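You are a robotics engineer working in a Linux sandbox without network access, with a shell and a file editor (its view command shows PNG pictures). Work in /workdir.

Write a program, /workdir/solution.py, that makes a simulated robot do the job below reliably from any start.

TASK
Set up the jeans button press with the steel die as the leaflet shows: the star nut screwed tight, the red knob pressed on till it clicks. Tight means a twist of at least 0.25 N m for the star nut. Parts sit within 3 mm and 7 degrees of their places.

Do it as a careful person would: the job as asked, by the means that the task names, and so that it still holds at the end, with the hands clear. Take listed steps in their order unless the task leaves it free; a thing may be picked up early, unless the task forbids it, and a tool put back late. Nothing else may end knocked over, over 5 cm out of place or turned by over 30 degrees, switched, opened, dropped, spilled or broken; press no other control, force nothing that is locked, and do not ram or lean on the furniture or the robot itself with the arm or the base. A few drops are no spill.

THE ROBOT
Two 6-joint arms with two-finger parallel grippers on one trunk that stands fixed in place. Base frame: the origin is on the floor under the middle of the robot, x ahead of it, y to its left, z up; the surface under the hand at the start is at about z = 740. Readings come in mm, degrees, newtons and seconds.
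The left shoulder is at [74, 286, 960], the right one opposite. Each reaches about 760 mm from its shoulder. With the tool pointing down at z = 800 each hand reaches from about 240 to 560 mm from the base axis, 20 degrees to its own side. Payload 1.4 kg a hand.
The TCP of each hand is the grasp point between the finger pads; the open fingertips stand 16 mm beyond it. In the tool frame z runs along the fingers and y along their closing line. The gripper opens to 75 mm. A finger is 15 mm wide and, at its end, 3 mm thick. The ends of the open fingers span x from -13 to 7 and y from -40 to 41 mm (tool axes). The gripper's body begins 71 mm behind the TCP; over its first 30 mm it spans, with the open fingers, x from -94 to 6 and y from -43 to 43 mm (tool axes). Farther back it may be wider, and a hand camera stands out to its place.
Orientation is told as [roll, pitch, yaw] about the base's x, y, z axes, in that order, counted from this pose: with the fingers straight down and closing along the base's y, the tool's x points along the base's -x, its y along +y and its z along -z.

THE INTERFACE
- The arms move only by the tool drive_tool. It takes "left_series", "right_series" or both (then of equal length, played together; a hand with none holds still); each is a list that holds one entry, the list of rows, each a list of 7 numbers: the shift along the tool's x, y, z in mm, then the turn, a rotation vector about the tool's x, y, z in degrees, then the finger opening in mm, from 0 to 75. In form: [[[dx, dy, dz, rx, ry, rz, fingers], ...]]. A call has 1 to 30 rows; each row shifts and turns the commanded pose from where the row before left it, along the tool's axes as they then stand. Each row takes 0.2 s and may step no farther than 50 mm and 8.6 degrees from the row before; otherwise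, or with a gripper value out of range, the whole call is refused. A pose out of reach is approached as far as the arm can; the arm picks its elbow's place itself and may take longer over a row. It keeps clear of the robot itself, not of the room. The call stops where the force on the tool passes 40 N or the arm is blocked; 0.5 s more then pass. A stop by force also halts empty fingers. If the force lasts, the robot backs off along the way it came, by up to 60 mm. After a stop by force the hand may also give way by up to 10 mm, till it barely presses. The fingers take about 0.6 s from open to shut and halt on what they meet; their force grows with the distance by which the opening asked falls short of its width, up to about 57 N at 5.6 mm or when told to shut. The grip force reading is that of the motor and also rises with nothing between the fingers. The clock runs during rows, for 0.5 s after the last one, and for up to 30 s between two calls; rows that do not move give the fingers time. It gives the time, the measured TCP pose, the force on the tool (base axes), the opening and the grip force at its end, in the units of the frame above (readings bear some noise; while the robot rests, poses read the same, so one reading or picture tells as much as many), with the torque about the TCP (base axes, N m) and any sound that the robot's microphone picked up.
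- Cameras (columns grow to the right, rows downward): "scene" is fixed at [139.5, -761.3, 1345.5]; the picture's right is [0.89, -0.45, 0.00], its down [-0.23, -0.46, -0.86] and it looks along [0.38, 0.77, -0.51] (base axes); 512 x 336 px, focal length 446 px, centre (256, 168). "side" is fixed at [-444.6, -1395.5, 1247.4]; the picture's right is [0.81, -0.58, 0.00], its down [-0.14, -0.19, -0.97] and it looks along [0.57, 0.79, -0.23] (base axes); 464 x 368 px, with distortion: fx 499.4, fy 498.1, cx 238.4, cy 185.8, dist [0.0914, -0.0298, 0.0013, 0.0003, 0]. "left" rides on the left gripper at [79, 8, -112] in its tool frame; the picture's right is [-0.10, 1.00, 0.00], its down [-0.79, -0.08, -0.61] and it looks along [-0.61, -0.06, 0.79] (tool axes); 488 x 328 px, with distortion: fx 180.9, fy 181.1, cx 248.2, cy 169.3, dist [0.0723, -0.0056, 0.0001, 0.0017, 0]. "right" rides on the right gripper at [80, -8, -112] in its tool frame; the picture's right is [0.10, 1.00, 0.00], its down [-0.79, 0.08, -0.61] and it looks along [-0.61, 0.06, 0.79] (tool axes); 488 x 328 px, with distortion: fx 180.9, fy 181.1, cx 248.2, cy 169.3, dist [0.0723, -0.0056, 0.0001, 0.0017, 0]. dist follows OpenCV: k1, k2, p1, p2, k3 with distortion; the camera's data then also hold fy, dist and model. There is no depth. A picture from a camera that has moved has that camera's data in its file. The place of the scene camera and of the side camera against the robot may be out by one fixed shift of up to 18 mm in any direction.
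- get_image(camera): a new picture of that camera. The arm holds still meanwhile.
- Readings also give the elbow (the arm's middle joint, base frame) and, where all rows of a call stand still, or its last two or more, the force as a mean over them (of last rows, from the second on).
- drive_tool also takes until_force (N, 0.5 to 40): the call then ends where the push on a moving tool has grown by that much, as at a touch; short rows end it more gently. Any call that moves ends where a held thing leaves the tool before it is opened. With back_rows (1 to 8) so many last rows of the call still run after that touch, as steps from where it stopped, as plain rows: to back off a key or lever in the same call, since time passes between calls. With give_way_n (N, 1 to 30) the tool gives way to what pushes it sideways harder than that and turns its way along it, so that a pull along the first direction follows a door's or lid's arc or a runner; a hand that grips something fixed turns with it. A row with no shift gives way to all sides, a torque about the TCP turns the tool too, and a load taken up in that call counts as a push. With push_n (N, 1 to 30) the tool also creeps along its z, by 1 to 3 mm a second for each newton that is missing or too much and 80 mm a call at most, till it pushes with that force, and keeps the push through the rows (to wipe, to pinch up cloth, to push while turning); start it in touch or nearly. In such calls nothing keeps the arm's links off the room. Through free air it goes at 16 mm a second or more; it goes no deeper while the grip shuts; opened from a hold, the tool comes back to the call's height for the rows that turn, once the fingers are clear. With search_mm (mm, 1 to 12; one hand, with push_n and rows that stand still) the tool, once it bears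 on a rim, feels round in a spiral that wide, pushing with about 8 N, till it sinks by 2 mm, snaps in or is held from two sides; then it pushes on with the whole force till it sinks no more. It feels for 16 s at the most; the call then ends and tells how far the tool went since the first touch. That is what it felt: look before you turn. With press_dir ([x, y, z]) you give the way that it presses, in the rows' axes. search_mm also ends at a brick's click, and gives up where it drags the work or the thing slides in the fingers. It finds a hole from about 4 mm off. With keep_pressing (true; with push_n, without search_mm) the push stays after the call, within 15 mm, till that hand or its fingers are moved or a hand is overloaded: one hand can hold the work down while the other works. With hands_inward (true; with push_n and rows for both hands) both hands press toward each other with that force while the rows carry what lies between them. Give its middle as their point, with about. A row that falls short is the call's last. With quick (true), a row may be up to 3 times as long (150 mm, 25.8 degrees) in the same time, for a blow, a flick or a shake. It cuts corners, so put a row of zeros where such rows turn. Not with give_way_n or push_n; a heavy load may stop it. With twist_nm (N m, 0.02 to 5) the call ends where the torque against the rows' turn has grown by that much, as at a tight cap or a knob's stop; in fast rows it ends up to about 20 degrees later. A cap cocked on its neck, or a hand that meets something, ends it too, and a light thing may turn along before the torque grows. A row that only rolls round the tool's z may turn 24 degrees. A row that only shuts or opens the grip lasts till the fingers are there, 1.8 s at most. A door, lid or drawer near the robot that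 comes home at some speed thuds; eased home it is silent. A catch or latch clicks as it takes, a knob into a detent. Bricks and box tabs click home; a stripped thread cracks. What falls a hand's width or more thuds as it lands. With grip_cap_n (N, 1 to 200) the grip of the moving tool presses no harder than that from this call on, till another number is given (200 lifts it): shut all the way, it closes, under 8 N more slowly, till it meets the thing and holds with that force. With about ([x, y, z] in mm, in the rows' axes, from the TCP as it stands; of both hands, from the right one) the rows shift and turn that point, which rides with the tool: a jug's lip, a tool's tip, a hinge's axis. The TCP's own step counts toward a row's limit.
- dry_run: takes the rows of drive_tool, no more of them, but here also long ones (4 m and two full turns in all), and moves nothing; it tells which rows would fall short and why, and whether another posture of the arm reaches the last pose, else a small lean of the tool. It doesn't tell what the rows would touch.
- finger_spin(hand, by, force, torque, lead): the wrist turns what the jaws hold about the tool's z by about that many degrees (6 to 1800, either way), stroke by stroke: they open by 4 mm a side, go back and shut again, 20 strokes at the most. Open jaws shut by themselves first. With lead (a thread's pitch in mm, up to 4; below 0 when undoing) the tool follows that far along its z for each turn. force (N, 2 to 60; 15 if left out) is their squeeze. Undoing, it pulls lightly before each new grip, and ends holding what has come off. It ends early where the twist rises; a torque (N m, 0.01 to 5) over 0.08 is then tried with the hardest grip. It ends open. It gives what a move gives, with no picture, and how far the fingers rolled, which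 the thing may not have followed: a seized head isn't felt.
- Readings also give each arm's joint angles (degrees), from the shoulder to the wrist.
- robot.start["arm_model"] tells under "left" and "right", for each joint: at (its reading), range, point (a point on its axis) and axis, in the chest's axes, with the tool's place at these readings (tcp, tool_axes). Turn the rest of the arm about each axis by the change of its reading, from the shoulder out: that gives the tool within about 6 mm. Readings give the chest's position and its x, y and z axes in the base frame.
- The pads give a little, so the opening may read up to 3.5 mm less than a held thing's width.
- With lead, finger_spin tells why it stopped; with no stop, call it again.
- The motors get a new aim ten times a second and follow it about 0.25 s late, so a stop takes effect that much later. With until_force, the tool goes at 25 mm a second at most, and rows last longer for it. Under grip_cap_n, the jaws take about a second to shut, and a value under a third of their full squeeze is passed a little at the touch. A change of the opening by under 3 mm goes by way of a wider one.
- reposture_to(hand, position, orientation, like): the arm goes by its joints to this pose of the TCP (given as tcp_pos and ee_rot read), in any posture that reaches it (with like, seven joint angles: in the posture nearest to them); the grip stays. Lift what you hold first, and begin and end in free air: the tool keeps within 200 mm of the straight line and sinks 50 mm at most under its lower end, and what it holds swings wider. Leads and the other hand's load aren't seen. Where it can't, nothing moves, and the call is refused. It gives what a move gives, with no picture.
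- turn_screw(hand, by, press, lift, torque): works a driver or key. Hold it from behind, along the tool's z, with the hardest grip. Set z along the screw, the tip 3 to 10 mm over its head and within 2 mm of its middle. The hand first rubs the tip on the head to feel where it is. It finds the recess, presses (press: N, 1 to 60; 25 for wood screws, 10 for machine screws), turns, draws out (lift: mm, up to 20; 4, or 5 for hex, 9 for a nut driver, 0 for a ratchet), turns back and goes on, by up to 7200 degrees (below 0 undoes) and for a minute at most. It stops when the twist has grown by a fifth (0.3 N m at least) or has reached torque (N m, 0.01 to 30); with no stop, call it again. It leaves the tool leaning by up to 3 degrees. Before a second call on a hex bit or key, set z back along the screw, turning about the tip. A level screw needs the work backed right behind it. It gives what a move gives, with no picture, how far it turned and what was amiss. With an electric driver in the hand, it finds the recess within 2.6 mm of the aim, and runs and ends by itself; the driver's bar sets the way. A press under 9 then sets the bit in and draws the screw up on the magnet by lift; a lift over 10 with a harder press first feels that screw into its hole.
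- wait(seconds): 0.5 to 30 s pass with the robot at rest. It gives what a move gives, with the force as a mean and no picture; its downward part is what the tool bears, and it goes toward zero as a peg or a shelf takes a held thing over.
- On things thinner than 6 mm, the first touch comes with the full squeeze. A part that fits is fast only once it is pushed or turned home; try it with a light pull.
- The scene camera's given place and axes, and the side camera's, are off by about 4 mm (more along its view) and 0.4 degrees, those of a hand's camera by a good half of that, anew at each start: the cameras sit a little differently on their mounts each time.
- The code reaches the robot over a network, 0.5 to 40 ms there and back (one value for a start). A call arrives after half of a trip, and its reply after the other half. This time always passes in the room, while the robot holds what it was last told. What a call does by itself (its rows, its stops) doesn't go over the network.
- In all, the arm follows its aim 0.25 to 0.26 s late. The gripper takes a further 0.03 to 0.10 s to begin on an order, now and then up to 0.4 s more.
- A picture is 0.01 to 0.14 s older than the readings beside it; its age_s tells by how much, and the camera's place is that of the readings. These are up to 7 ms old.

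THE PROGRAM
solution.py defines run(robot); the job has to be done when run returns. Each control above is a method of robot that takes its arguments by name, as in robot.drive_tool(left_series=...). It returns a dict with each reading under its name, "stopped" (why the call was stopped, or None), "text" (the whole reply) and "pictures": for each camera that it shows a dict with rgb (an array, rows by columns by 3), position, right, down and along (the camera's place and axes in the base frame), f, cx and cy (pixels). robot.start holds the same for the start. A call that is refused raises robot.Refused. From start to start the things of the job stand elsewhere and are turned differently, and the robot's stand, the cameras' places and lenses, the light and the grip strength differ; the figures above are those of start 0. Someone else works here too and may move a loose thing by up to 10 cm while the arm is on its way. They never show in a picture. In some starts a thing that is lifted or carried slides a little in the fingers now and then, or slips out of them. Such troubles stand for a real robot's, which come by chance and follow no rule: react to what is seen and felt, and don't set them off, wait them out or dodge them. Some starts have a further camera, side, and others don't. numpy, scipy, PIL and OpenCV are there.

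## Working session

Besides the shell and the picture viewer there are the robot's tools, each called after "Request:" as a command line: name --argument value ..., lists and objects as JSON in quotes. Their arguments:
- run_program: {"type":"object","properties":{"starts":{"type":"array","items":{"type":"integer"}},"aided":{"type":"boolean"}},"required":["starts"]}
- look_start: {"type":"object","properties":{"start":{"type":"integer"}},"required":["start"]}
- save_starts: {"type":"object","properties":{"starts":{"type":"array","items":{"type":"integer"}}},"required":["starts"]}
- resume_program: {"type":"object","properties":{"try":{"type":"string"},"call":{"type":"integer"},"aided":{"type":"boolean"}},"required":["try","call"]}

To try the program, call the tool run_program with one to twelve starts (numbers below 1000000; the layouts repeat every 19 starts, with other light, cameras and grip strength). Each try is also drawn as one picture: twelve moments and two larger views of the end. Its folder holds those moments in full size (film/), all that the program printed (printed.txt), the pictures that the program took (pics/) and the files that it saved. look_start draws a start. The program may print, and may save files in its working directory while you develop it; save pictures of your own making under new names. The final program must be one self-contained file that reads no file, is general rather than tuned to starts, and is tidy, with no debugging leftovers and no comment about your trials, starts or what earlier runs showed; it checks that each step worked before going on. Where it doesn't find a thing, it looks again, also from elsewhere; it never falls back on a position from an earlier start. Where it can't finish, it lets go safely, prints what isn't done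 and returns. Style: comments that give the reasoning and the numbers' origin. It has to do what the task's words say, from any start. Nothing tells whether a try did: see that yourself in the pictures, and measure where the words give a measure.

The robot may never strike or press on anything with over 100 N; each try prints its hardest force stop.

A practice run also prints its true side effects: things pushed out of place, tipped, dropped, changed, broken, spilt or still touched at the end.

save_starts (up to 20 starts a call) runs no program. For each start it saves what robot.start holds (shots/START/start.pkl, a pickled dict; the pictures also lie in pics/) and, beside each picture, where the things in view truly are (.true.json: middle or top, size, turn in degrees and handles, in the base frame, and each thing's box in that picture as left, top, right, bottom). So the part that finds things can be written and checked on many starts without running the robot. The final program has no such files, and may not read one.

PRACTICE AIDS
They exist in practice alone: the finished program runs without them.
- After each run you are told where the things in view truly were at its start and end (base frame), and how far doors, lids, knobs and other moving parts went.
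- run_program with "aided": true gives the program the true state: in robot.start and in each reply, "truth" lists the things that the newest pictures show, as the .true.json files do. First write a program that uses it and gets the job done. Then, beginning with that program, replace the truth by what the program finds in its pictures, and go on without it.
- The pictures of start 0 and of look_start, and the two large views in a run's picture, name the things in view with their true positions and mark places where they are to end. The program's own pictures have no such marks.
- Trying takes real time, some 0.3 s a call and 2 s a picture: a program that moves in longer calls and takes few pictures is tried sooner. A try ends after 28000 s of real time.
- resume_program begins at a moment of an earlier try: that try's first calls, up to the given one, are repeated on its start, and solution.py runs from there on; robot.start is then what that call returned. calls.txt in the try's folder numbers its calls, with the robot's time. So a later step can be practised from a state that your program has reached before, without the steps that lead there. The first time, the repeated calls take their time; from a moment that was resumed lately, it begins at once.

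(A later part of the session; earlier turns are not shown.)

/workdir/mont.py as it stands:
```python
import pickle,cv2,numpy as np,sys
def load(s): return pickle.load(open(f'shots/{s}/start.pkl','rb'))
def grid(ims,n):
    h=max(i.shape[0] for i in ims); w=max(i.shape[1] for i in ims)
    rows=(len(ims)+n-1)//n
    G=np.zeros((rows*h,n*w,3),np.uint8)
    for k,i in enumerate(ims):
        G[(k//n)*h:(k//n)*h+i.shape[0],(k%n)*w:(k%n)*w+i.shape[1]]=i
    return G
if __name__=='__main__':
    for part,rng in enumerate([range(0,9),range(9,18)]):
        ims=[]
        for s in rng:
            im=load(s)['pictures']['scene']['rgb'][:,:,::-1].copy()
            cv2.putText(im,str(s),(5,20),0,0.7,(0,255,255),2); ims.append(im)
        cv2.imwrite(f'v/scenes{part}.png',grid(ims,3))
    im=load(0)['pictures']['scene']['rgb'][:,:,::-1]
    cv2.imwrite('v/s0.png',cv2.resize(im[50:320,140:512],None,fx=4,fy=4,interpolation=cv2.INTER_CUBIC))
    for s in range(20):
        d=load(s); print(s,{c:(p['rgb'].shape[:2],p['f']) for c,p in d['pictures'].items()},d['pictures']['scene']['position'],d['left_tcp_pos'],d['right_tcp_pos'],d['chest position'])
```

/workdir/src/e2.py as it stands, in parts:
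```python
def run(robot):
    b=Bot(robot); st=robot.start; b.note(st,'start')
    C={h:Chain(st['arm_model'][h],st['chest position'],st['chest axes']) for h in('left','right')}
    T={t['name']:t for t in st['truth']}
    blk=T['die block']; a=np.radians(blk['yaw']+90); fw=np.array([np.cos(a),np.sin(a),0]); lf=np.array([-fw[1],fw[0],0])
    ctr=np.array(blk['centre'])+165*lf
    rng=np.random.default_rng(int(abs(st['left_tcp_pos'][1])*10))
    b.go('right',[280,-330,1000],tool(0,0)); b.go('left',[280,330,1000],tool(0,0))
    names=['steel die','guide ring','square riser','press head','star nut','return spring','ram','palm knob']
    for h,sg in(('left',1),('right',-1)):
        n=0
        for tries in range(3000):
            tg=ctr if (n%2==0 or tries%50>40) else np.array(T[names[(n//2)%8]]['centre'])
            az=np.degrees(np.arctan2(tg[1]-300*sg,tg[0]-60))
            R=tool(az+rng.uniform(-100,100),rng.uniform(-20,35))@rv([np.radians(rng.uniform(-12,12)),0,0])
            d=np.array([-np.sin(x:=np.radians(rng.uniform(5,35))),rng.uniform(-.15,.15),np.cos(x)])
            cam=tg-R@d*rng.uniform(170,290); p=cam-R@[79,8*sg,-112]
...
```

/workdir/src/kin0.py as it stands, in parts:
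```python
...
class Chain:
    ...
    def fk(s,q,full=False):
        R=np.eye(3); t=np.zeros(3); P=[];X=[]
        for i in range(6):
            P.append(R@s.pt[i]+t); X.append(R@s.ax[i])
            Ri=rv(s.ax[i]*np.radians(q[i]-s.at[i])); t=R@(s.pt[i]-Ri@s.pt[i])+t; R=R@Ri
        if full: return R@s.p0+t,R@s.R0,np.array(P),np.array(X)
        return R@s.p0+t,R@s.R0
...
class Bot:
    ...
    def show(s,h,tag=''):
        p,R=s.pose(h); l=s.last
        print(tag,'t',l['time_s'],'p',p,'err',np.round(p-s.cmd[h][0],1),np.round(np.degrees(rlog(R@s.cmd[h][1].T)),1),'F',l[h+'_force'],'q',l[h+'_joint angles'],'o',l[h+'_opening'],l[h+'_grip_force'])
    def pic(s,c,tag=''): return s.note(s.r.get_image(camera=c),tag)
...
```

View /workdir/v/a.png

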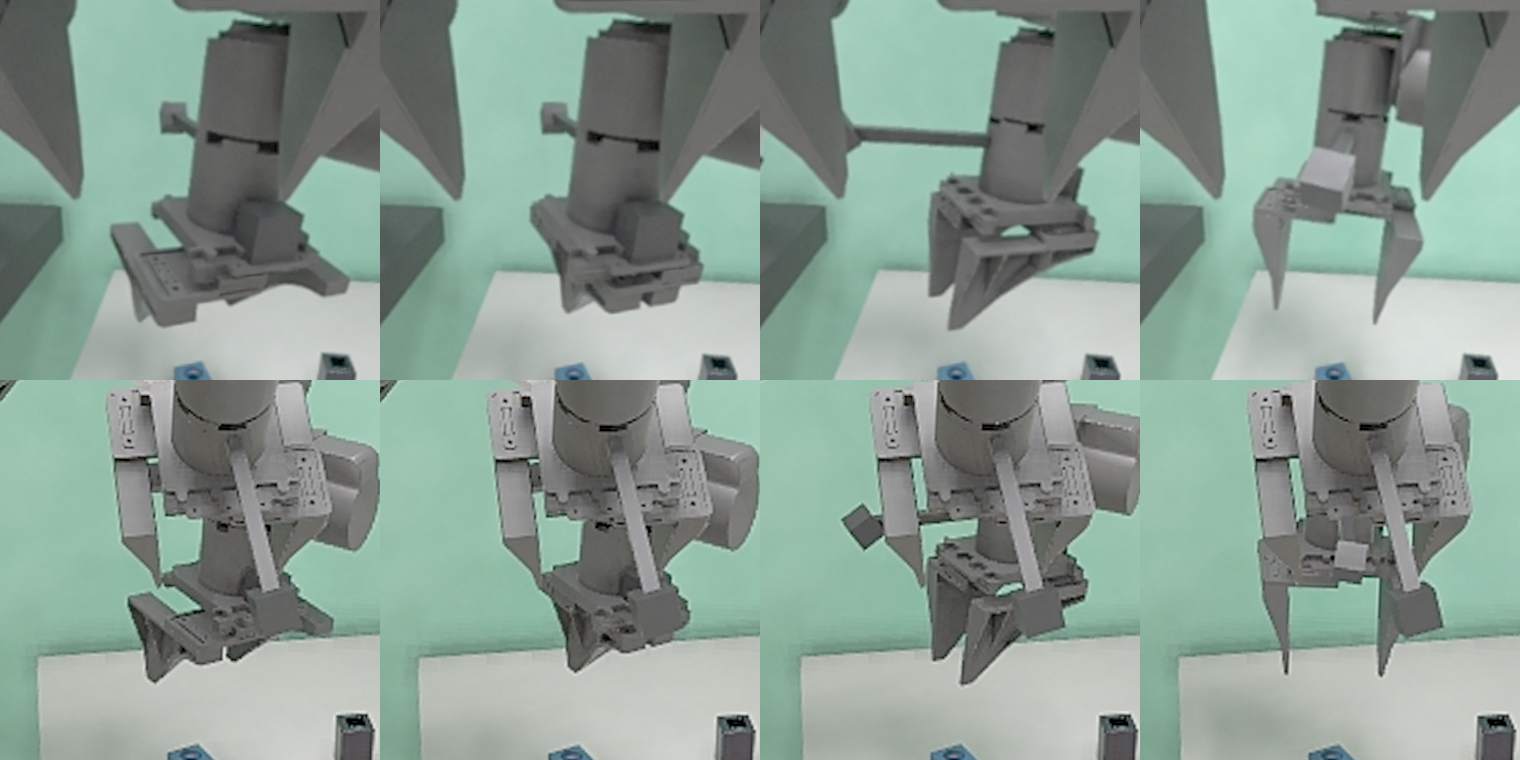

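```bash
cd /workdir
cat > src/10_geom.py <<'E'
# ----------------------------------------------------------------------------------------------
# Geometry. Poses are 4x4 matrices in mm. A twist is (shift in mm, rotation vector in radians).
# ----------------------------------------------------------------------------------------------
DEG = math.pi / 180
EX, EY, EZ = np.eye(3)
FINGERS_DOWN = np.diag([-1.0, 1.0, -1.0])


def norm(v):
    return float(np.linalg.norm(v))


def unit(v):
    v = np.asarray(v, float)
    return v / np.maximum(np.linalg.norm(v, axis=-1, keepdims=True), 1e-12)


def dots(a, b):
    return (a * b).sum(-1)


def cross(a, b):
    """np.cross for 3-vectors, without its overhead."""
    return a[..., [1, 2, 0]] * b[..., [2, 0, 1]] - a[..., [2, 0, 1]] * b[..., [1, 2, 0]]


def wrap(degrees, period=360.0):
    return (degrees + period / 2) % period - period / 2


def rot(vector):
    return cv2.Rodrigues(np.array(vector, float))[0]


def rotvec(R):
    return Rotation.from_matrix(R).as_rotvec()


def skew(v):
    return np.array([[0, -v[2], v[1]], [v[2], 0, -v[0]], [-v[1], v[0], 0]])


def pose(p=(0, 0, 0), R=None):
    T = np.eye(4)
    T[:3, 3] = p
    if R is not None:
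        T[:3, :3] = R
    return T


def upright(p, yaw=0.0):
    return pose(p, rot(EZ * yaw * DEG))


def inverse(T):
    return pose(-T[:3, :3].T @ T[:3, 3], T[:3, :3].T)


def apply(T, points):
    return np.asarray(points, float) @ T[:3, :3].T + T[:3, 3]


def shifted(T, by):
    return pose(T[:3, 3] + by, T[:3, :3])


def twisted(T, twist):
    """T shifted and turned about its own origin; the twist is given in the outer axes."""
    return pose(T[:3, 3] + twist[:3], rot(twist[3:]) @ T[:3, :3])


def twist_between(A, B):
    return np.r_[B[:3, 3] - A[:3, 3], rotvec(B[:3, :3] @ A[:3, :3].T)]


def yaw_of(T):
    return math.atan2(T[1, 0], T[0, 0]) / DEG


def tilt_of(T):
    return math.acos(min(1.0, max(-1.0, T[2, 2]))) / DEG


def heading(v):
    return math.atan2(v[1], v[0]) / DEG


def towards(yaw):
    return np.array([math.cos(yaw * DEG), math.sin(yaw * DEG), 0.0])


def tool_axes(yaw, lean):
    """Tool axes with a level closing line. The hand faces `yaw`, with its camera at its back;
    a positive `lean` swings the fingers forward and lowers the camera."""
    return rot(EZ * yaw * DEG) @ rot(-EY * lean * DEG) @ FINGERS_DOWN


E
cat > src/20_shape.py <<'E'
# ----------------------------------------------------------------------------------------------
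# Shapes: what outline a thing shows to a camera, and what room it takes up.
# ----------------------------------------------------------------------------------------------
BLUE, RED, BRASS, WOOD, DARK, STEEL = range(6)
# For each paint, weights of (R, G, B) that give about zero on the paint in any light and more on
# nearly everything else, so that the sum rises outward across the outline and nowhere inside it.
# Steel mirrors its surroundings, so for it any change of brightness counts.
PAINT_WEIGHTS = np.array([[1.5, 0, -0.5], [-0.2, 0.6, 0.6], [-0.2, 0, 1.2], [-0.8, 0, 1.8],
                          [0.3, 0.4, 0.3], [0.35, 0.4, 0.25]], np.float32)


def rectangle(length, width, x=0.0, y=0.0):
    return np.array([[-1, -1], [1, -1], [1, 1], [-1, 1]]) * [length / 2, width / 2] + [x, y]


def circle(radius, x=0.0, y=0.0, count=32):
    a = np.arange(count) * 2 * math.pi / count
    return np.c_[x + radius * np.cos(a), y + radius * np.sin(a)]


class Shape:
    """A list of pairs of neighbouring surface points with their normals: the outline runs
    between the two wherever one faces the camera and the other faces away. Rims of holes show
    whenever their face does. Upright boxes and cylinders stand for the bulk."""

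    def __init__(self, paint):
        self.paint = paint
        self.pairs = np.zeros((0, 14))      # point a, point b, normal a, normal b, rounding, paint
        self.rims = np.zeros((0, 7))        # point, tangent, paint
        self.boxes = []                     # low corner, high corner
        self.cylinders = []                 # x, y, radius, foot, top

    def _add(self, a, b, na, nb, rounding, paint):
        columns = np.hstack(np.broadcast_arrays(a, b, na, nb))
        tail = [rounding, self.paint if paint is None else paint]
        self.pairs = np.r_[self.pairs, np.c_[columns, np.tile(tail, (len(columns), 1))]]

    @staticmethod
    def _along(a, b):
        count = max(1, round(norm(b - a) / (2.0 if norm(b - a) < 60 else 3.0)))
        return a + (b - a) * ((np.arange(count) + 0.5) / count)[:, None]

    def box(self, length, width, foot, top, x=0.0, y=0.0, rounding=1.0, paint=None):
        core = rectangle(length - 2 * rounding, width - 2 * rounding, x, y)
        sides = [-EY, EX, EY, -EX]
        for i in range(4):
            a, b = core[i], core[(i + 1) % 4]
            for z, face in ((foot + rounding, -EZ), (top - rounding, EZ)):
                edge = self._along(np.r_[a, z], np.r_[b, z])
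                self._add(edge, edge, sides[i], face, rounding, paint)
            edge = self._along(np.r_[a, foot + rounding], np.r_[a, top - rounding])
            self._add(edge, edge, sides[i - 1], sides[i], rounding, paint)
        self.boxes.append((np.array([x - length / 2, y - width / 2, foot]),
                           np.array([x + length / 2, y + width / 2, top])))
        return self

    def lathe(self, profile, x=0.0, paint=None, lobes=None, count=36):
        """A turned body from (radius, height) points, foot first. `lobes` scales the radius
        with the angle."""
        profile = np.array(profile, float)
        a = np.arange(count) * 2 * math.pi / count
        ring = np.c_[np.cos(a), np.sin(a), 0 * a] * (lobes(a)[:, None] if lobes else 1.0)
        tangent = unit(np.roll(ring, -1, 0) - np.roll(ring, 1, 0))
        rings = [ring * r + [x, 0, z] for r, z in profile]
        bands = [unit(cross(tangent, high - low)) for low, high in zip(rings, rings[1:])]
        for points, below, above in zip(rings, [-EZ] + bands, bands + [EZ]):
            convex = dots(cross(below + 0 * ring, above + 0 * ring), tangent).mean() < 0
            if convex:
                self._add(points, points, below, above, 0.0, paint)
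        for i, normal in enumerate(bands):
            (r0, z0), (r1, z1) = profile[i], profile[i + 1]
            if z1 > z0:
                steps = max(1, round(math.hypot(r1 - r0, z1 - z0) / 2.0))
                for share in (np.arange(steps) + 0.5) / steps:
                    points = rings[i] + share * (rings[i + 1] - rings[i])
                    self._add(points, np.roll(points, -1, 0), normal, np.roll(normal, -1, 0), 0.0, paint)
                self.cylinders.append((x, 0.0, min(r0, r1) * np.linalg.norm(ring, axis=1).min(), z0, z1))
        return self

    def rim(self, polygon, z, paint=DARK):
        """The mouth of a hole in a face that looks up; the polygon runs anticlockwise."""
        for a, b in zip(polygon, np.roll(polygon, -1, 0)):
            points = self._along(np.r_[a, z], np.r_[b, z])
            rest = np.tile(np.r_[unit(b - a), 0, paint], (len(points), 1))
            self.rims = np.r_[self.rims, np.c_[points, rest]]
        return self

    def done(self):
        points = self.pairs[:, :3] + self.pairs[:, 12:13] * (self.pairs[:, 6:9] + self.pairs[:, 9:12])
        self.low, self.high = points.min(0), points.max(0)
        self.middle = (self.low + self.high) / 2
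        self.reach = np.linalg.norm(points - self.middle, axis=1).max()
        self.height = self.high[2]
        self.points = points
        return self

    def outline(self, eye):
        """Points, outward normals and paints of the outline seen from `eye` (own axes)."""
        p = self.pairs
        fa, fb = dots(p[:, 6:9], eye - p[:, 0:3]), dots(p[:, 9:12], eye - p[:, 3:6])
        turns = fa * fb < 0
        p, share = p[turns], (fa[turns] / (fa[turns] - fb[turns]))[:, None]
        normals = unit(p[:, 6:9] + share * (p[:, 9:12] - p[:, 6:9]))
        points = p[:, 0:3] + share * (p[:, 3:6] - p[:, 0:3]) + normals * p[:, 12:13]
        # A rim seen at under 15 degrees is too flat an ellipse to tell its two sides apart.
        r = self.rims[unit(eye - self.rims[:, :3])[:, 2] > 0.26]
        points = np.r_[points, r[:, :3]]
        normals = np.r_[normals, unit(cross(r[:, 3:6], eye - r[:, :3]))]
        paints = np.r_[p[:, 13], r[:, 6]].astype(int)
        lifted = points + np.r_[normals[:len(p)] * 0.8, np.tile(EZ * 0.3, (len(r), 1))]
        seen = ~self.hides(lifted, eye)
        return points[seen], normals[seen], paints[seen]

    def hides(self, points, eye, margin=0.0):
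        """Which of the sight lines from `points` to `eye` pass through the bulk?"""
        hidden = np.zeros(len(points), bool)
        d = eye - points
        d[np.abs(d) < 1e-9] = 1e-9
        for low, high in self.boxes:
            t0, t1 = (low - margin - points) / d, (high + margin - points) / d
            hidden |= np.maximum(np.minimum(t0, t1).max(1), 0) < np.minimum(np.maximum(t0, t1).min(1), 1)
        level = dots(d[:, :2], d[:, :2])
        for x, y, radius, foot, top in self.cylinders:
            off = points[:, :2] - [x, y]
            nearest = -dots(off, d[:, :2]) / level
            half = np.sqrt(np.maximum(nearest ** 2 - (dots(off, off) - (radius + margin) ** 2) / level, 0))
            t0, t1 = (foot - margin - points[:, 2]) / d[:, 2], (top + margin - points[:, 2]) / d[:, 2]
            hidden |= (np.maximum(np.maximum(nearest - half, np.minimum(t0, t1)), 0)
                       < np.minimum(np.minimum(nearest + half, np.maximum(t0, t1)), 1))
        return hidden


E
cat > src/25_camera.py <<'E'
# ----------------------------------------------------------------------------------------------
# Pictures
# ----------------------------------------------------------------------------------------------
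def sample(image, pixels, border=cv2.BORDER_REPLICATE):
    """The image at (rows, columns, 2) pixel places, between pixels too."""
    return cv2.remap(image, np.ascontiguousarray(pixels, np.float32), None, cv2.INTER_CUBIC, borderMode=border)


class Picture:
    def __init__(self, camera, data):
        self.camera = camera
        self.focal = np.array([data["f"], data.get("fy", data["f"])], float)
        self.centre = np.array([data["cx"], data["cy"]], float) + PIXEL_ORIGIN
        self.dist = np.array(data.get("dist", np.zeros(5)), float)
        u, _, vt = np.linalg.svd(np.array([data["right"], data["down"], data["along"]], float).T)
        self.told = pose(data["position"], u @ vt)
        self.rgb = np.asarray(data["rgb"])
        self.size = np.array(self.rgb.shape[1::-1])
        self.image = self._balanced(self.rgb.astype(np.float32))

    @staticmethod
    def _balanced(rgb):
        """Scale the colours so that the grey table, the commonest bright colour, reads 1."""
        flat = rgb[::4, ::4].reshape(-1, 3) + 1
        bright = flat[flat.sum(1) > 0.6 * np.percentile(flat.sum(1), 85)]
        tint = np.log(bright[:, [0, 2]] / bright[:, 1:2])
        mode = np.median(tint, 0)
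        for width in (0.1, 0.05, 0.04):
            weight = np.exp(-dots(tint - mode, tint - mode) / (2 * width ** 2)) + 1e-9
            mode = weight @ tint / weight.sum()
        return rgb / (weight @ bright / weight.sum()).astype(np.float32)

    def project(self, points):
        """Pixels of points in the camera's axes; those far out of view get a place off the picture."""
        k1, k2, p1, p2, k3 = self.dist
        depth = np.maximum(points[..., 2], 1e-3)
        x, y = points[..., 0] / depth, points[..., 1] / depth
        r2 = x * x + y * y
        gain = 1 + r2 * (k1 + r2 * (k2 + r2 * k3))
        lens = np.stack([x * gain + 2 * p1 * x * y + p2 * (r2 + 2 * x * x),
                         y * gain + p1 * (r2 + 2 * y * y) + 2 * p2 * x * y], -1)
        return np.where((r2 < 6)[..., None], lens * self.focal + self.centre, -999.0)

    def rays(self, pixels):
        """Unit sight lines through pixels, in the camera's axes."""
        pixels = np.asarray(pixels, float)
        K = np.array([[self.focal[0], 0, self.centre[0]], [0, self.focal[1], self.centre[1]], [0, 0, 1]])
        flat = cv2.undistortPointsIter(pixels.reshape(-1, 1, 2), K, self.dist, None, None,
                                       (cv2.TERM_CRITERIA_COUNT, 12, 0)).reshape(-1, 2)
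        return unit(np.c_[flat, np.ones(len(flat))]).reshape(pixels.shape[:-1] + (3,))

    def inside(self, pixels, border=3):
        return ((pixels > border) & (pixels < self.size - 1 - border)).all(-1)

    def trace(self, points, normals):
        """Outline points in the camera's axes -> pixels, outward unit normals in the picture,
        and how many pixels the outline moves for each mm along its normal."""
        pixels = self.project(points)
        along = self.project(points + 0.1 * unit(cross(normals, points))) - pixels
        across = self.project(points + 0.1 * normals) - pixels
        outward = unit(along[:, ::-1] * [1, -1])
        scale = dots(outward, across) * 10
        return pixels, outward * np.sign(scale)[:, None], np.abs(scale)

    def edges(self, pixels, outward, paints, span):
        """The three clearest edges within `span` pixels across each outline point: their offsets
        (pixels, outward) and strengths (change per pixel, in table brightnesses)."""
        t = np.arange(-span - 1.5, span + 1.6, 0.5)
        line = pixels[:, None] + t[None, :, None] * outward[:, None]
        aside = 0.8 * outward[:, None, ::-1] * [1, -1]
        colours = sum(sample(self.image, line + k * aside) for k in (-1, 0, 1)) / 3
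        level = dots(colours, PAINT_WEIGHTS[paints][:, None])
        slope = (level[:, 4:] - level[:, :-4] + level[:, 3:-1] - level[:, 1:-3]) / 3
        slope = np.where((paints == STEEL)[:, None], np.abs(slope), slope)
        before, here, after = slope[:, :-2], slope[:, 1:-1], slope[:, 2:]
        strength = np.where((here >= before) & (here > after), here, 0.0).clip(0)
        offset = t[3:-3] + (0.25 * (after - before) / np.maximum(2 * here - before - after, 1e-6)).clip(-0.3, 0.3)
        best = np.argsort(-strength, axis=1)[:, :3]
        return np.take_along_axis(offset, best, 1), np.take_along_axis(strength, best, 1)

    def slopes(self, paint):
        """The x and y slopes of a paint's weighted sum, with a blank frame round them."""
        cache = self.__dict__.setdefault("_slopes", {})
        if paint not in cache:
            level = cv2.GaussianBlur(self.image @ PAINT_WEIGHTS[paint], (0, 0), 0.6)
            both = [cv2.Sobel(level, cv2.CV_32F, *order, scale=0.125) for order in ((1, 0), (0, 1))]
            cache[paint] = [np.pad(s, FRAME) for s in both]
        return cache[paint]

    def shift_scores(self, pixels, outward, paints, span):
        """How well the outline lies on edges (0 to 1) for each whole shift of up to `span` pixels."""
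        total = np.zeros((2 * span + 1,) * 2, np.float32)
        corner = np.rint(pixels).astype(int) + FRAME - span
        for paint in np.unique(paints):
            which = paints == paint
            nx, ny = outward[which].astype(np.float32).T[:, :, None, None]
            gx, gy = (sliding_window_view(s, total.shape)[corner[which, 1], corner[which, 0]]
                      for s in self.slopes(paint))
            across, along = gx * nx + gy * ny, np.abs(gx * ny - gy * nx)
            clear = np.maximum((np.abs(across) if paint == STEEL else across) - along, 0)
            total += (clear / (clear + (0.02 if paint == STEEL else 0.05))).sum(0)
        return total / len(pixels)


E
cat > src/00_head.py <<'E'
"""Sets up the jeans button press."""
import math

import cv2
import numpy as np
from numpy.lib.stride_tricks import sliding_window_view
from scipy.spatial.transform import Rotation

PIXEL_ORIGIN = -0.5
FRAME = 64

E
cat > cal.py <<'E'
import pickle,glob,sys,time
for f in ['00_head','10_geom','20_shape','25_camera']: exec(open(f'src/{f}.py').read())
from mont import grid
np.set_printoptions(precision=2,suppress=True,linewidth=200)
D=dict(bl=150,bw=80,bx=37,bh=20,brd=1.5,ex1=-11,ex2=85,el=24,ew=20,eh=6,hr=6,px=76,pw=20,ph=96,sr=5,sh=106,
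 hl=112,hw=36,hh=28,hrd=1.5,hsx=38,hsw=21,hrx=-38,hrr=10,rw=32,rh=50,rrd=1,rsw=21,gr=16,gh=18,gi=12,
 kl=160,kw=48,kfl=170,kfw=64,kfh=4,kh=30,nR=22.5,nd=.1,nz0=9,nz1=19,
 k0=9,k1=9,k2=15,k3=18.5,k4=19.5,k5=18,k6=14,k7=8)
def shapes(D):
    d=type('d',(),D); S={}
    b=Shape(BLUE).box(d.bl,d.bw,0,d.bh,d.bx,rounding=d.brd)
    for x in(d.ex1,d.ex2):
        for s in(-1,1): b.box(d.el,d.ew+4,0,d.eh,x,s*(d.bw/2+d.ew/2-2))
    b.rim(circle(d.hr,count=16),d.bh).box(d.pw,d.pw,d.bh-3,d.ph,d.px,paint=STEEL).lathe([(d.sr,d.ph-2),(d.sr,d.sh)],d.px,STEEL,count=16)
    S['base']=b.done()
    S['press head']=Shape(BLUE).box(d.hl,d.hw,0,d.hh,rounding=d.hrd).rim(rectangle(d.hsw,d.hsw,d.hsx),d.hh).rim(circle(d.hrr,d.hrx,count=24),d.hh).done()
    S['square riser']=Shape(DARK).box(d.rw,d.rw,0,d.rh,rounding=d.rrd).rim(rectangle(d.rsw,d.rsw),d.rh).done()
    S['guide ring']=Shape(BRASS).lathe([(d.gr,0),(d.gr,d.gh)]).done()
    S['die block']=Shape(WOOD).box(d.kl,d.kw,0,d.kh).box(d.kfl,d.kfw,0,d.kfh,rounding=.3).done()
    S['palm knob']=Shape(RED).lathe([(d.k0,0),(d.k1,7),(d.k2,12),(d.k3,17),(d.k4,22),(d.k5,26),(d.k6,30),(d.k7,32.3),(1,33)]).done()
    S['star nut']=Shape(DARK).lathe([(d.nR,d.nz0),(d.nR,d.nz1)],lobes=lambda a:1-d.nd+d.nd*np.cos(6*a),count=72).done()
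    return S
def rpy(a): return Rotation.from_euler('xyz',a,degrees=True).as_matrix()@FINGERS_DOWN
def load(f):
    L=pickle.load(open(f,'rb')); T={t['name']:t for t in L[0]['truth']}; O={}
    for n in['press head','square riser','guide ring','die block','palm knob','star nut']:
        O[n]=upright(T[n]['centre'][:2]+[740],T[n]['yaw']+(90 if n in('press head','die block') else 0))
    V=[]
    for l in L[1:]:
        for c,p in l['pictures'].items():
            if c in('left','right') and l['state'][c+'_opening']>74:
                v=Picture(c,p); v.T=v.told.copy(); v.st=l['state']; V.append(v)
    for c in('left','right'):
        m=np.percentile([v.image.mean(2) for v in V if v.camera==c],80,axis=0)<.5
        m=cv2.dilate(m.astype(np.uint8),np.ones((9,9)))
        for v in V:
            if v.camera==c: v.mask=m
    return T,O,V,L
def contour(v,S,O,n,T=None):
    T=v.T if T is None else T
    A=inverse(T)@O[n]; P,N,K=S[n].outline(inverse(A)[:3,3]); u,o,sc=v.trace(apply(A,P),N@A[:3,:3].T)
    ok=v.inside(u); ui=np.rint(u[ok]).astype(int); ok[ok]=v.mask[ui[:,1],ui[:,0]]==0
    for m in O:
        if m!=n and ok.any(): B=inverse(O[m]); ok&=~S[m].hides(apply(B@O[n],P),apply(B,T[:3,3]),1.5)
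    return P[ok],N[ok],K[ok],u[ok],o[ok],sc[ok]
def measure(v,S,O,span,sig,names=None):
    M=[]
    for n in names or O:
        P,N,K,u,o,sc=contour(v,S,O,n)
        if len(P)<8: continue
        off,s=v.edges(u,o,K,span); w=s/(s+.05)*np.exp(-off**2/(2*(2*sig)**2))*np.sqrt(s); j=w.argmax(1); i=np.arange(len(P))
        r=off[i,j]; s=s[i,j]; w=s*s/(s*s+.06**2)/(1+(r/sig)**2)*np.where(K==STEEL,.3,1)
        M.append((n,apply(O[n],P),N@O[n][:3,:3].T*sc[:,None],r,w,P,N))
    return M
def refine(v,S,O,sched,names=None):
    for span,sig in sched:
        M=measure(v,S,O,span,sig,names)
        if not M: v.q=0; v.n=0; return
        P,G,r,w=[np.concatenate([m[k] for m in M]) for k in(1,2,3,4)]
        J=-np.c_[G,cross(P-v.T[:3,3],G)]; W=np.diag(1/np.r_[[10]*3,[.06]*3]**2); w2=w/(sig*3)**2
        H=J.T@(J*w2[:,None])+W; v.T=twisted(v.T,np.linalg.solve(H,J.T@(w2*r)-W@twist_between(v.told,v.T)))
    v.q=w.mean(); v.n=w.sum(); v.C=np.linalg.inv(H)
def coarse(v,S,O,names):
    best=[]
    for roll in(-6,-3,0,3,6):
        T=v.told@pose(R=rot(EZ*roll*DEG))
        for n in names:
            P,N,K,u,o,sc=contour(v,S,O,n,T)
            if len(P)<25: continue
            k=max(1,len(P)//60); s=v.shift_scores(u[::k],o[::k],K[::k],36); y,x=np.unravel_index(s.argmax(),s.shape)
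            a,b=v.rays(u.mean(0)),v.rays(u.mean(0)+[x-36,y-36]); best.append((s.max()*len(P)**.15,T@pose(R=rot(cross(b,a)))))
    best.sort(key=lambda a:-a[0]); res=[(0,v.told)]
    for s,T in best[:8]:
        v.T=T; refine(v,S,O,[(10,5),(8,3),(5,2),(3,1),(2,.5)],names); res.append((v.n,v.T))
    v.T=max(res,key=lambda a:a[0])[1]; refine(v,S,O,[(3,1),(2,.5),(2,.4)],names)
def draw(v,S,O,z=2):
    im=cv2.resize(v.rgb[:,:,::-1],None,fx=z,fy=z,interpolation=cv2.INTER_CUBIC)
    for n in O:
        for u in contour(v,S,O,n)[3]: cv2.circle(im,tuple(np.rint(((u+.5)*z-.5)*16).astype(int)),10,(0,255,0),-1,cv2.LINE_AA,4)
    return im
if __name__=='__main__':
  S=shapes(D); out={}
  for f in sorted(glob.glob('runs/003*/log.pkl')):
    T,O,V,L=load(f); t=time.time()
    sc=Picture('scene',L[0]['pictures']['scene']); sc.mask=np.zeros(sc.rgb.shape[:2]); coarse(sc,S,O,list(O))
    best=[]
    for yaw in range(-12,13,2):
        O['base']=upright(apply(O['die block'],[-20,150,0]),yaw); P,N,K,u,o,_=contour(sc,S,O,'base'); s=sc.shift_scores(u[::3],o[::3],K[::3],36); y,x=np.unravel_index(s.argmax(),s.shape)
        d=sc.T[:3,:3]@sc.rays(sc.project(apply(inverse(sc.T),O['base'][:3,3]))+[x-36,y-36]); best.append((s.max(),upright(sc.T[:3,3]+d*(740-sc.T[2,3])/d[2],yaw)))
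    O['base']=max(best,key=lambda a:a[0])[1]
    for v in V: coarse(v,S,O,list(O))
    print(f,O['base'][:3,3],yaw_of(O['base']),twist_between(sc.told,sc.T)*[1,1,1,57,57,57],np.array([v.q for v in V]).round(1)[:20],time.time()-t)
    out[f]=(O,[v.T for v in V])
  pickle.dump(out,open('cal1.pkl','wb'))
  cv2.imwrite('v/a.png',grid([draw(v,S,O,1.6) for v in V[0:12:3]],2))
E
export OMP_NUM_THREADS=1; time python3 cal.py
```

```text
runs/003_start0/log.pkl [463.92 -20.69 740.  ] 0.0 [-7.11 -5.47 -7.05 -0.25  0.19  0.27] [0.4 0.4 0.4 0.4 0.4 0.4 0.4 0.4 0.4 0.3 0.4 0.4 0.4 0.3 0.4 0.3 0.3 0.3 0.4 0.4] 28.31086301803589
runs/003_start12/log.pkl [416.74 -20.72 740.  ] 0.0 [ 0.76  3.63 -5.89 -0.47  0.75 -0.12] [0.3 0.3 0.3 0.3 0.3 0.4 0.3 0.3 0.3 0.3 0.3 0.4 0.3 0.3 0.3 0.3 0.4 0.4 0.4 0.3] 25.8006432056427
runs/003_start13/log.pkl [468.01 -18.84 740.  ] -2.0 [  1.78  13.5  -10.77   0.25   0.24   0.13] [0.4 0.3 0.4 0.4 0.3 0.4 0.4 0.4 0.4 0.4 0.3 0.4 0.4 0.4 0.3 0.4 0.4 0.3 0.4 0.3] 28.873685598373413
runs/003_start14/log.pkl [414.94  28.55 740.  ] 0.0 [ -2.33 -14.78  -2.32  -0.14   0.07   0.01] [0.3 0.3 0.3 0.4 0.3 0.3 0.3 0.4 0.3 0.3 0.4 0.4 0.3 0.6 0.3 0.4 0.3 0.3 0.3 0.3] 26.676358222961426
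runs/003_start17/log.pkl [465.23  29.4  740.  ] 0.0 [-5.07 -7.29 -4.25  0.04  0.39 -0.13] [0.4 0.4 0.5 0.4 0.4 0.4 0.4 0.3 0.4 0.5 0.5 0.5 0.4 0.4 0.4 0.3 0.4 0.4 0.4 0.4] 26.26407241821289
runs/003_start5/log.pkl [466.74 -20.68 740.  ] 0.0 [ 6.1   1.8  -8.08 -0.09 -0.22 -0.16] [0.4 0.4 0.4 0.5 0.4 0.4 0.4 0.5 0.4 0.4 0.4 0.4 0.4 0.4 0.4 0.4 0.3 0.4 0.4 0.4] 25.16242265701294
real	2m43.980s
user	2m42.281s
sys	0m1.118s
```

View /workdir/v/a.png

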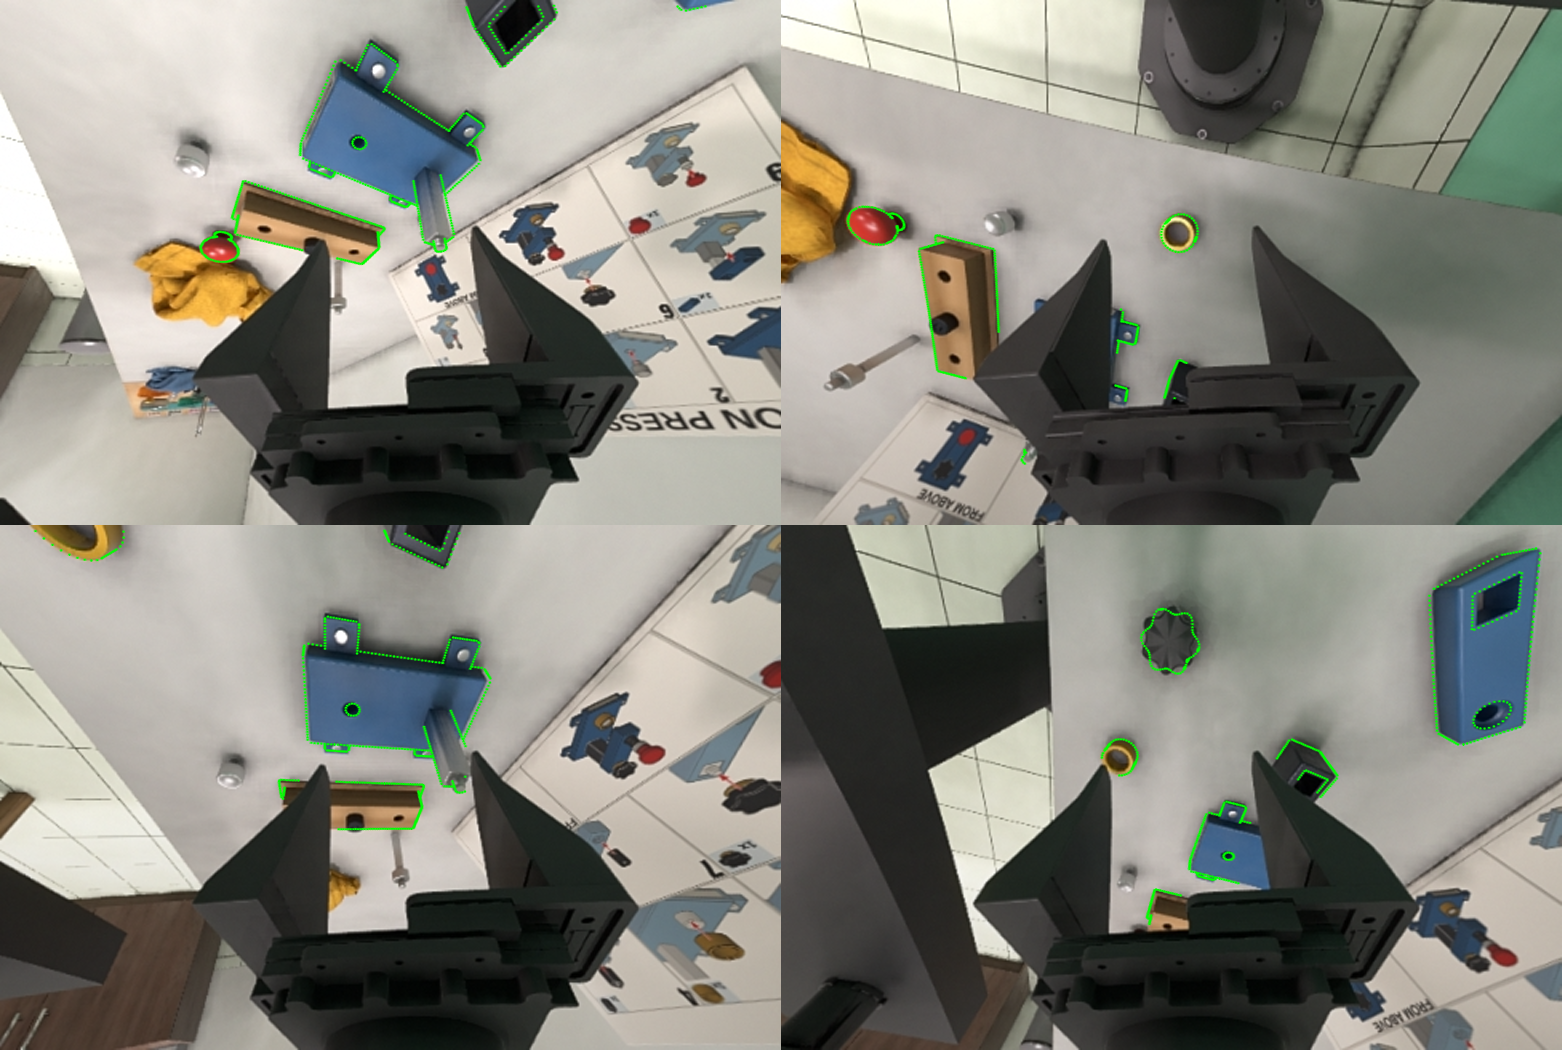

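```bash
cd /workdir; cat > cal2.py <<'E'
from cal import *
from scipy.spatial import cKDTree
import os
saved=pickle.load(open('cal2.pkl' if os.path.exists('cal2.pkl') else 'cal1.pkl','rb')); D.update(saved.pop('D',{})); INT=saved.pop('INT',np.zeros(3))
R={}
for f,(O,Ts) in saved.items():
    T,O0,V,L=load(f); O0['star nut']=O0['star nut']@upright([0,0,0],90)
    if not os.path.exists('cal2.pkl'): O['star nut']=O0['star nut']
    for v,t in zip(V,Ts): v.T=t; v.c0=v.centre.copy(); v.f0=v.focal.copy(); v.centre=v.c0+INT[:2]; v.focal=v.f0*(1+INT[2])
    R[f]=(O,O0,V,T)
owner=lambda k:{'b':'base','e':'base','p':'base','s':'base','h':'press head','r':'square riser','g':'guide ring','n':'star nut'}.get(k[0]) if k!='hr' and k[0]!='k' else 'base' if k=='hr' else 'palm knob' if k[1].isdigit() else 'die block'
keys=[k for k in D if k not in('gi',)]
if __name__=='__main__':
  for it,(span,sig) in enumerate(eval(sys.argv[1])):
    S=shapes(D); Sp={k:shapes({**D,k:D[k]+.05})[owner(k)] for k in keys}; nk=len(keys)+3
    HH=np.diag(np.r_[np.ones(nk-3)*.3,1,1,1e4]); gg=np.zeros(nk); back=[]; tot=[]
    for f,(O,O0,V,T) in R.items():
        names=list(O); n=nk+3*len(names); H=np.zeros((n,n)); g=np.zeros(n)
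        for i,m in enumerate(names):
            s=slice(nk+3*i,nk+3*i+3)
            if m in O0: W=np.diag([1/.03**2,1/.03**2,1/.002**2]); H[s,s]+=W; g[s]-=W@twist_between(O0[m],O[m])[[0,1,5]]
        for v in V:
            refine(v,S,O,[(span,sig)]*2)
            if v.n<40: continue
            Js=[];rs=[];ws=[]
            for m,Pw,G,r,w,P,N in measure(v,S,O,span,sig):
                J=np.zeros((len(r),n+6)); i=nk+3*names.index(m)
                J[:,n:]=-np.c_[G,cross(Pw-v.T[:3,3],G)]; J[:,i:i+2]=G[:,:2]; J[:,i+2]=cross(Pw-O[m][:3,3],G)[:,2]
                eye=apply(inverse(O[m]),v.T[:3,3]); A=inverse(v.T); u,o,sc=v.trace(apply(A,Pw),unit(G)@A[:3,:3].T)
                J[:,nk-3:nk-1]=o; J[:,nk-1]=dots(o,u-v.centre)
                for j,k in enumerate(keys):
                    if owner(k)==m:
                        P2,N2,_=Sp[k].outline(eye); d,ii=cKDTree(np.c_[P2,5*N2]).query(np.c_[P,5*N]); x=dots(P2[ii]-P,N)/.05
                        J[:,j]=np.where((d<2)&(abs(x)<(50 if k=='nd' else 2)),x,0)*sc
                Js.append(J);rs.append(r);ws.append(w)
            J=np.vstack(Js);r=np.hstack(rs);w=np.hstack(ws); tot.append((w.mean(),np.sqrt((w*r*r).sum()/w.sum())))
            h=J.T@(J*w[:,None]); b=J.T@(w*r); h[n:,n:]+=np.diag([.01]*3+[300]*3); K=np.linalg.solve(h[n:,n:],h[n:,:n]).T
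            H+=h[:n,:n]-K@h[n:,:n]; g+=b[:n]-K@b[n:]
        K=np.linalg.solve(H[nk:,nk:],H[nk:,:nk]).T; HH+=H[:nk,:nk]-K@H[nk:,:nk]; gg+=g[:nk]-K@g[nk:]; back.append((O,names,H,g))
    dx=np.linalg.solve(HH,gg)*1.5
    for k,d in zip(keys,dx): D[k]=round(float(D[k]+d),3)
    INT=INT+dx[-3:]
    for O,names,H,g in back:
        d=np.linalg.solve(H[nk:,nk:],1.5*g[nk:]-H[nk:,:nk]@dx).reshape(-1,3)
        for m,e in zip(names,d): O[m]=twisted(O[m],np.r_[e[:2],0,0,0,e[2]])
    for f in R:
        for v in R[f][2]: v.centre=v.c0+INT[:2]; v.focal=v.f0*(1+INT[2])
    print(it,np.mean(tot,0),INT*[1,1,100],flush=True)
  print({k:round(v,1) for k,v in D.items()},D['nd']); print([(R[f][0]['base'][:2,3],round(yaw_of(R[f][0]['base']),2)) for f in R])
  pickle.dump({'D':D,'INT':INT,**{f:(R[f][0],[v.T for v in R[f][2]]) for f in R}},open('cal2.pkl','wb'))
E
export OMP_NUM_THREADS=1; time python3 cal2.py "[(6,2.5),(5,2),(4,1.5),(4,1),(3,1),(3,.7),(2,.5),(2,.5),(2,.4),(2,.4)]"
```

```text
0 [0.71 1.  ] [ 0.09  0.29 -0.07]
1 [0.73 0.68] [ 0.07 -0.04 -0.05]
2 [0.73 0.52] [ 0.15  0.22 -0.12]
3 [0.7  0.37] [ 0.15  0.23 -0.  ]
4 [0.71 0.36] [ 0.17  0.17 -0.13]
5 [0.68 0.29] [ 0.2   0.25 -0.03]
6 [0.64 0.25] [ 0.19  0.2  -0.1 ]
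7 [0.64 0.24] [ 0.21  0.24 -0.06]
8 [0.61 0.22] [ 0.21  0.24 -0.08]
9 [0.61 0.22] [ 0.21  0.24 -0.07]
{'bl': 144.4, 'bw': 79.4, 'bx': 37.3, 'bh': 19.5, 'brd': 2.2, 'ex1': -10.0, 'ex2': 85.0, 'el': 23.8, 'ew': 22.2, 'eh': 7.7, 'hr': 7.0, 'px': 76.0, 'pw': 17.6, 'ph': 96.7, 'sr': 4.7, 'sh': 104.9, 'hl': 111.2, 'hw': 35.4, 'hh': 28.0, 'hrd': 3.0, 'hsx': 37.9, 'hsw': 18.1, 'hrx': -37.9, 'hrr': 10.6, 'rw': 31.3, 'rh': 51.8, 'rrd': 2.1, 'rsw': 21.1, 'gr': 15.8, 'gh': 17.1, 'gi': 12, 'kl': 160.2, 'kw': 48.2, 'kfl': 169.7, 'kfw': 64.1, 'kfh': 3.1, 'kh': 29.9, 'nR': 22.7, 'nd': 0.1, 'nz0': 9.9, 'nz1': 19.3, 'k0': 11.5, 'k1': 11.3, 'k2': 17.0, 'k3': 18.8, 'k4': 19.3, 'k5': 18.4, 'k6': 13.2, 'k7': 5.6} 0.113
[(array([464.88, -19.91]), 0.05), (array([415.12, -20.29]), -0.01), (array([464.95, -20.07]), -0.01), (array([414.99,  30.36]), -0.08), (array([465.13,  30.19]), 0.01), (array([465.21, -20.  ]), -0.02)]
real	2m20.672s
user	2m19.962s
sys	0m0.620s
```

```bash
cd /workdir; cat > cal3.py <<'E'
from cal2 import *
S=shapes(D); out=[]
for f,(O,O0,V,T) in R.items():
    st=pickle.load(open(f,'rb'))[0]; prev={}
    for v in V:
        refine(v,S,O,[(2,.4)]*2)
        out.append(dict(f=f,h=v.camera,T=v.T,told=v.told,C=getattr(v,'C',None),n=v.n,q=v.q,st={k:x for k,x in v.st.items() if k!='truth'},model=st['arm_model'][v.camera],chest=(st['chest position'],st['chest axes'])))
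pickle.dump(out,open('cal3.pkl','wb'))
E
python3 cal3.py; cat > cal4.py <<'E'
from cal import *
k0={}; exec(open('src/kin0.py').read(),k0)
X=pickle.load(open('cal3.pkl','rb')); G={}
for x in X:
    h=x['h']; g=G.setdefault((x['f'][9:-8],h),[]); x['qq']=np.array(x['st'][h+'_joint angles'])[[0,1,3,4,5,6]]
    x['prev']=g[-1]['qq'] if g else np.array(x['model']['at'])[[0,1,3,4,5,6]]
    ch=k0['Chain'](x['model'],*x['chest']); x['p'],x['R'],x['P'],x['X']=ch.fk(x['qq'],True); x['e']=twist_between(x['told'],x['T']); g.append(x)
for k in G: G[k]=[x for x in G[k] if x['n']>120 and x['q']>.45]
def cols(x,which):
    c=x['told'][:3,3]; Jq=np.c_[cross(x['X'],c-x['P']),x['X']].T*DEG; R=x['R']; B=np.zeros((6,6)); B[:3,:3]=R; B[3:,3:]=R*DEG; q=x['qq']
    base=np.zeros((6,6)); base[:3,:3]=np.eye(3); base[3:,3:]=np.eye(3)*DEG; base[:3,3:]=-skew(c-x['P'][0])*DEG
    com=[(x['P'][1]+x['P'][2])/2,(x['P'][2]+x['P'][3])/2,x['P'][3]*.5+x['P'][4]*.5,x['p']+R@[-44,0,-110]]; m=[1.2,.85,.46,1.]; own=[1,2,3,5]
    tau=np.array([sum(m[i]*9.81e-3*cross(com[i]-x['P'][j],-EZ)@x['X'][j] for i in range(4) if own[i]>=j) for j in range(6)])
    d={'off':Jq,'mount':B,'base':base,'scale':Jq*(q-[30,30,70,50,90,0])/100,'sag':(Jq*tau)[:,1:5],'dir':Jq*np.sign(q-x['prev']),'play':(Jq*np.tanh(tau/.05))[:,3:5],'sin':np.c_[Jq*np.sin(q*DEG),Jq*np.cos(q*DEG)],
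       'len':np.c_[[np.r_[unit(x['P'][2]-x['P'][1]),0,0,0],np.r_[unit(x['P'][3]-x['P'][2]),0,0,0]]].T}
    return np.hstack([d[w] for w in which])
if __name__=='__main__':
 for which in eval(sys.argv[1]):
    print(which); A=[]
    for k,g in G.items():
        Ws=[np.linalg.cholesky(np.linalg.inv(x['C']*.5+np.diag([.3**2]*3+[.001**2]*3))).T for x in g]
        J=np.vstack([W@cols(x,which) for x,W in zip(g,Ws)]); e=np.hstack([W@x['e'] for x,W in zip(g,Ws)])
        th=np.linalg.solve(J.T@J+np.eye(J.shape[1])/9,J.T@e); r=np.array([x['e']-cols(x,which)@th for x in g]); r=np.array([np.r_[a[:3],x['R'].T@a[3:]/DEG] for a,x in zip(r,g)]); A.append(r)
        if len(sys.argv)>2: print(k[0][5:],k[1][0],len(g),th.round(1))
    print('   rms',np.sqrt((np.vstack(A)**2).mean(0)),'mad',1.48*np.median(abs(np.vstack(A)),0))
E
python3 cal4.py "[['mount'],['off'],['off','mount'],['off','mount','base'],['off','mount','scale'],['off','mount','sag'],['off','mount','dir'],['off','mount','play'],['off','mount','len'],['off','mount','sin'],['off','mount','sag','dir','play'],['off','mount','sag','dir','play','scale','base','len']]"; python3 cal4.py "[['off','mount','sag','dir','play']]" 1
```

```text
['mount']
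   rms [4.87 3.66 2.94 1.63 1.44 0.57] mad [3.77 3.05 2.88 1.19 1.42 0.36]
['off']
   rms [2.84 2.92 2.4  0.38 0.41 0.16] mad [2.19 2.44 1.75 0.34 0.39 0.16]
['off', 'mount']
   rms [2.62 2.43 1.78 0.42 0.39 0.18] mad [1.92 2.06 1.39 0.31 0.27 0.15]
['off', 'mount', 'base']
   rms [1.04 0.94 0.68 0.16 0.21 0.14] mad [0.97 0.94 0.65 0.14 0.16 0.16]
['off', 'mount', 'scale']
   rms [1.83 1.98 1.66 0.34 0.33 0.22] mad [1.52 1.58 1.21 0.28 0.32 0.18]
['off', 'mount', 'sag']
   rms [2.04 2.43 1.51 0.35 0.34 0.16] mad [1.52 1.78 1.18 0.3  0.34 0.14]
['off', 'mount', 'dir']
   rms [2.46 2.18 1.84 0.41 0.39 0.15] mad [1.72 1.61 1.37 0.34 0.3  0.14]
['off', 'mount', 'play']
   rms [2.56 2.41 1.79 0.41 0.38 0.17] mad [1.87 2.02 1.36 0.33 0.3  0.16]
['off', 'mount', 'len']
   rms [1.77 2.3  1.35 0.32 0.34 0.15] mad [1.29 1.96 1.11 0.27 0.26 0.14]
['off', 'mount', 'sin']
   rms [1.7  1.9  1.66 0.33 0.31 0.21] mad [1.47 1.45 1.18 0.27 0.3  0.17]
['off', 'mount', 'sag', 'dir', 'play']
   rms [1.96 2.21 1.54 0.35 0.34 0.14] mad [1.45 1.44 1.34 0.28 0.34 0.12]
['off', 'mount', 'sag', 'dir', 'play', 'scale', 'base', 'len']
   rms [0.7  0.59 0.48 0.12 0.14 0.08] mad [0.51 0.47 0.44 0.1  0.11 0.07]
['off', 'mount', 'sag', 'dir', 'play']
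0 l 26 [-0.9  0.3  0.1  0.8 -1.1  0.8 -2.9  0.   5.6 -0.1 -0.3  0.7  0.  -0.2  0.8  0.8 -0.1 -0.   0.  -0.  -0.1 -0.1  0.  -0.1]
0 r 25 [ 0.  -0.3 -1.  -0.6  1.1  1.3 -1.5 -0.8  2.8 -0.  -0.4  0.3  0.1  0.3  0.5  0.4 -0.1 -0.   0.   0.   0.  -0.   0.1  0.1]
12 l 26 [ 0.6  1.1 -2.5 -0.2  1.8 -0.6 -0.4  4.4 -0.  -0.2 -0.1  1.6 -0.   0.3  0.  -1.4 -0.1 -0.   0.  -0.  -0.  -0.   0.1  0.2]
12 r 22 [ 1.4 -6.8  4.1 -7.4 -0.1 -0.3  2.4  3.1 -7.9  0.4 -0.2  2.2  0.3  0.5 -1.   1.5  0.1 -0.1 -0.2  0.  -0.1  0.   0.2  0. ]
13 l 26 [-1.3  4.7 -6.1  2.4 -1.1 -3.4 -2.3 -4.9  2.4  0.3  0.1 -3.2 -0.1  0.4  0.6 -2.5 -0.2 -0.1 -0.2 -0.3  0.1 -0.1  2.3  0.3]
13 r 26 [ 0.6 -4.2  3.3 -3.6  0.  -0.6  4.   1.  -3.5 -0.  -0.2  1.2  0.2  0.   0.2  2.8 -0.1 -0.1 -0.1 -0.  -0.  -0.   0.3 -0.1]
14 l 24 [ 0.8 -0.3 -0.7 -0.1  3.1  0.3 -1.9  0.1 -0.3 -0.  -0.1  0.3  0.1  0.1  0.3  0.2 -0.1 -0.   0.1  0.   0.  -0.1 -0.1 -0. ]
14 r 26 [-1.  -0.1  0.8  0.7 -0.   4.8 -0.3  2.8 -0.6 -0.2 -0.5  2.3  0.1 -0.1  1.2 -1.  -0.1  0.   0.  -0.1 -0.  -0.   0.1  0.2]
17 l 26 [ 0.2 -4.   2.7 -4.  -0.3 -2.3 -1.1 -4.5 -4.5 -0.  -0.2 -2.9  0.2  0.2 -0.4  0.7 -0.1 -0.2 -0.2 -0.   0.  -0.   0.2  0.1]
17 r 26 [-0.5 -0.   0.8  0.  -1.1 -2.7 -0.5 -1.3  3.5 -0.2 -0.  -0.8  0.1 -0.2  0.6 -0.2 -0.1 -0.1 -0.  -0.  -0.1 -0.  -0.  -0. ]
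5 l 25 [ 0.2  1.7 -1.8  1.5  1.6 -2.1  0.4 -1.7 -2.4 -0.1  0.1 -0.3 -0.   0.   0.9  0.1 -0.2  0.   0.1  0.  -0.1 -0.  -0.  -0. ]
5 r 25 [ 0.   1.5 -0.7 -3.7  1.2 -0.7 -0.2 -0.2 -0.8 -0.1 -0.3 -0.6 -0.  -0.1  0.7 -0.2 -0.1 -0.   0.  -0.1 -0.1 -0.1  4.9 -0. ]
   rms [1.96 2.21 1.54 0.35 0.34 0.14] mad [1.45 1.44 1.34 0.28 0.34 0.12]
```

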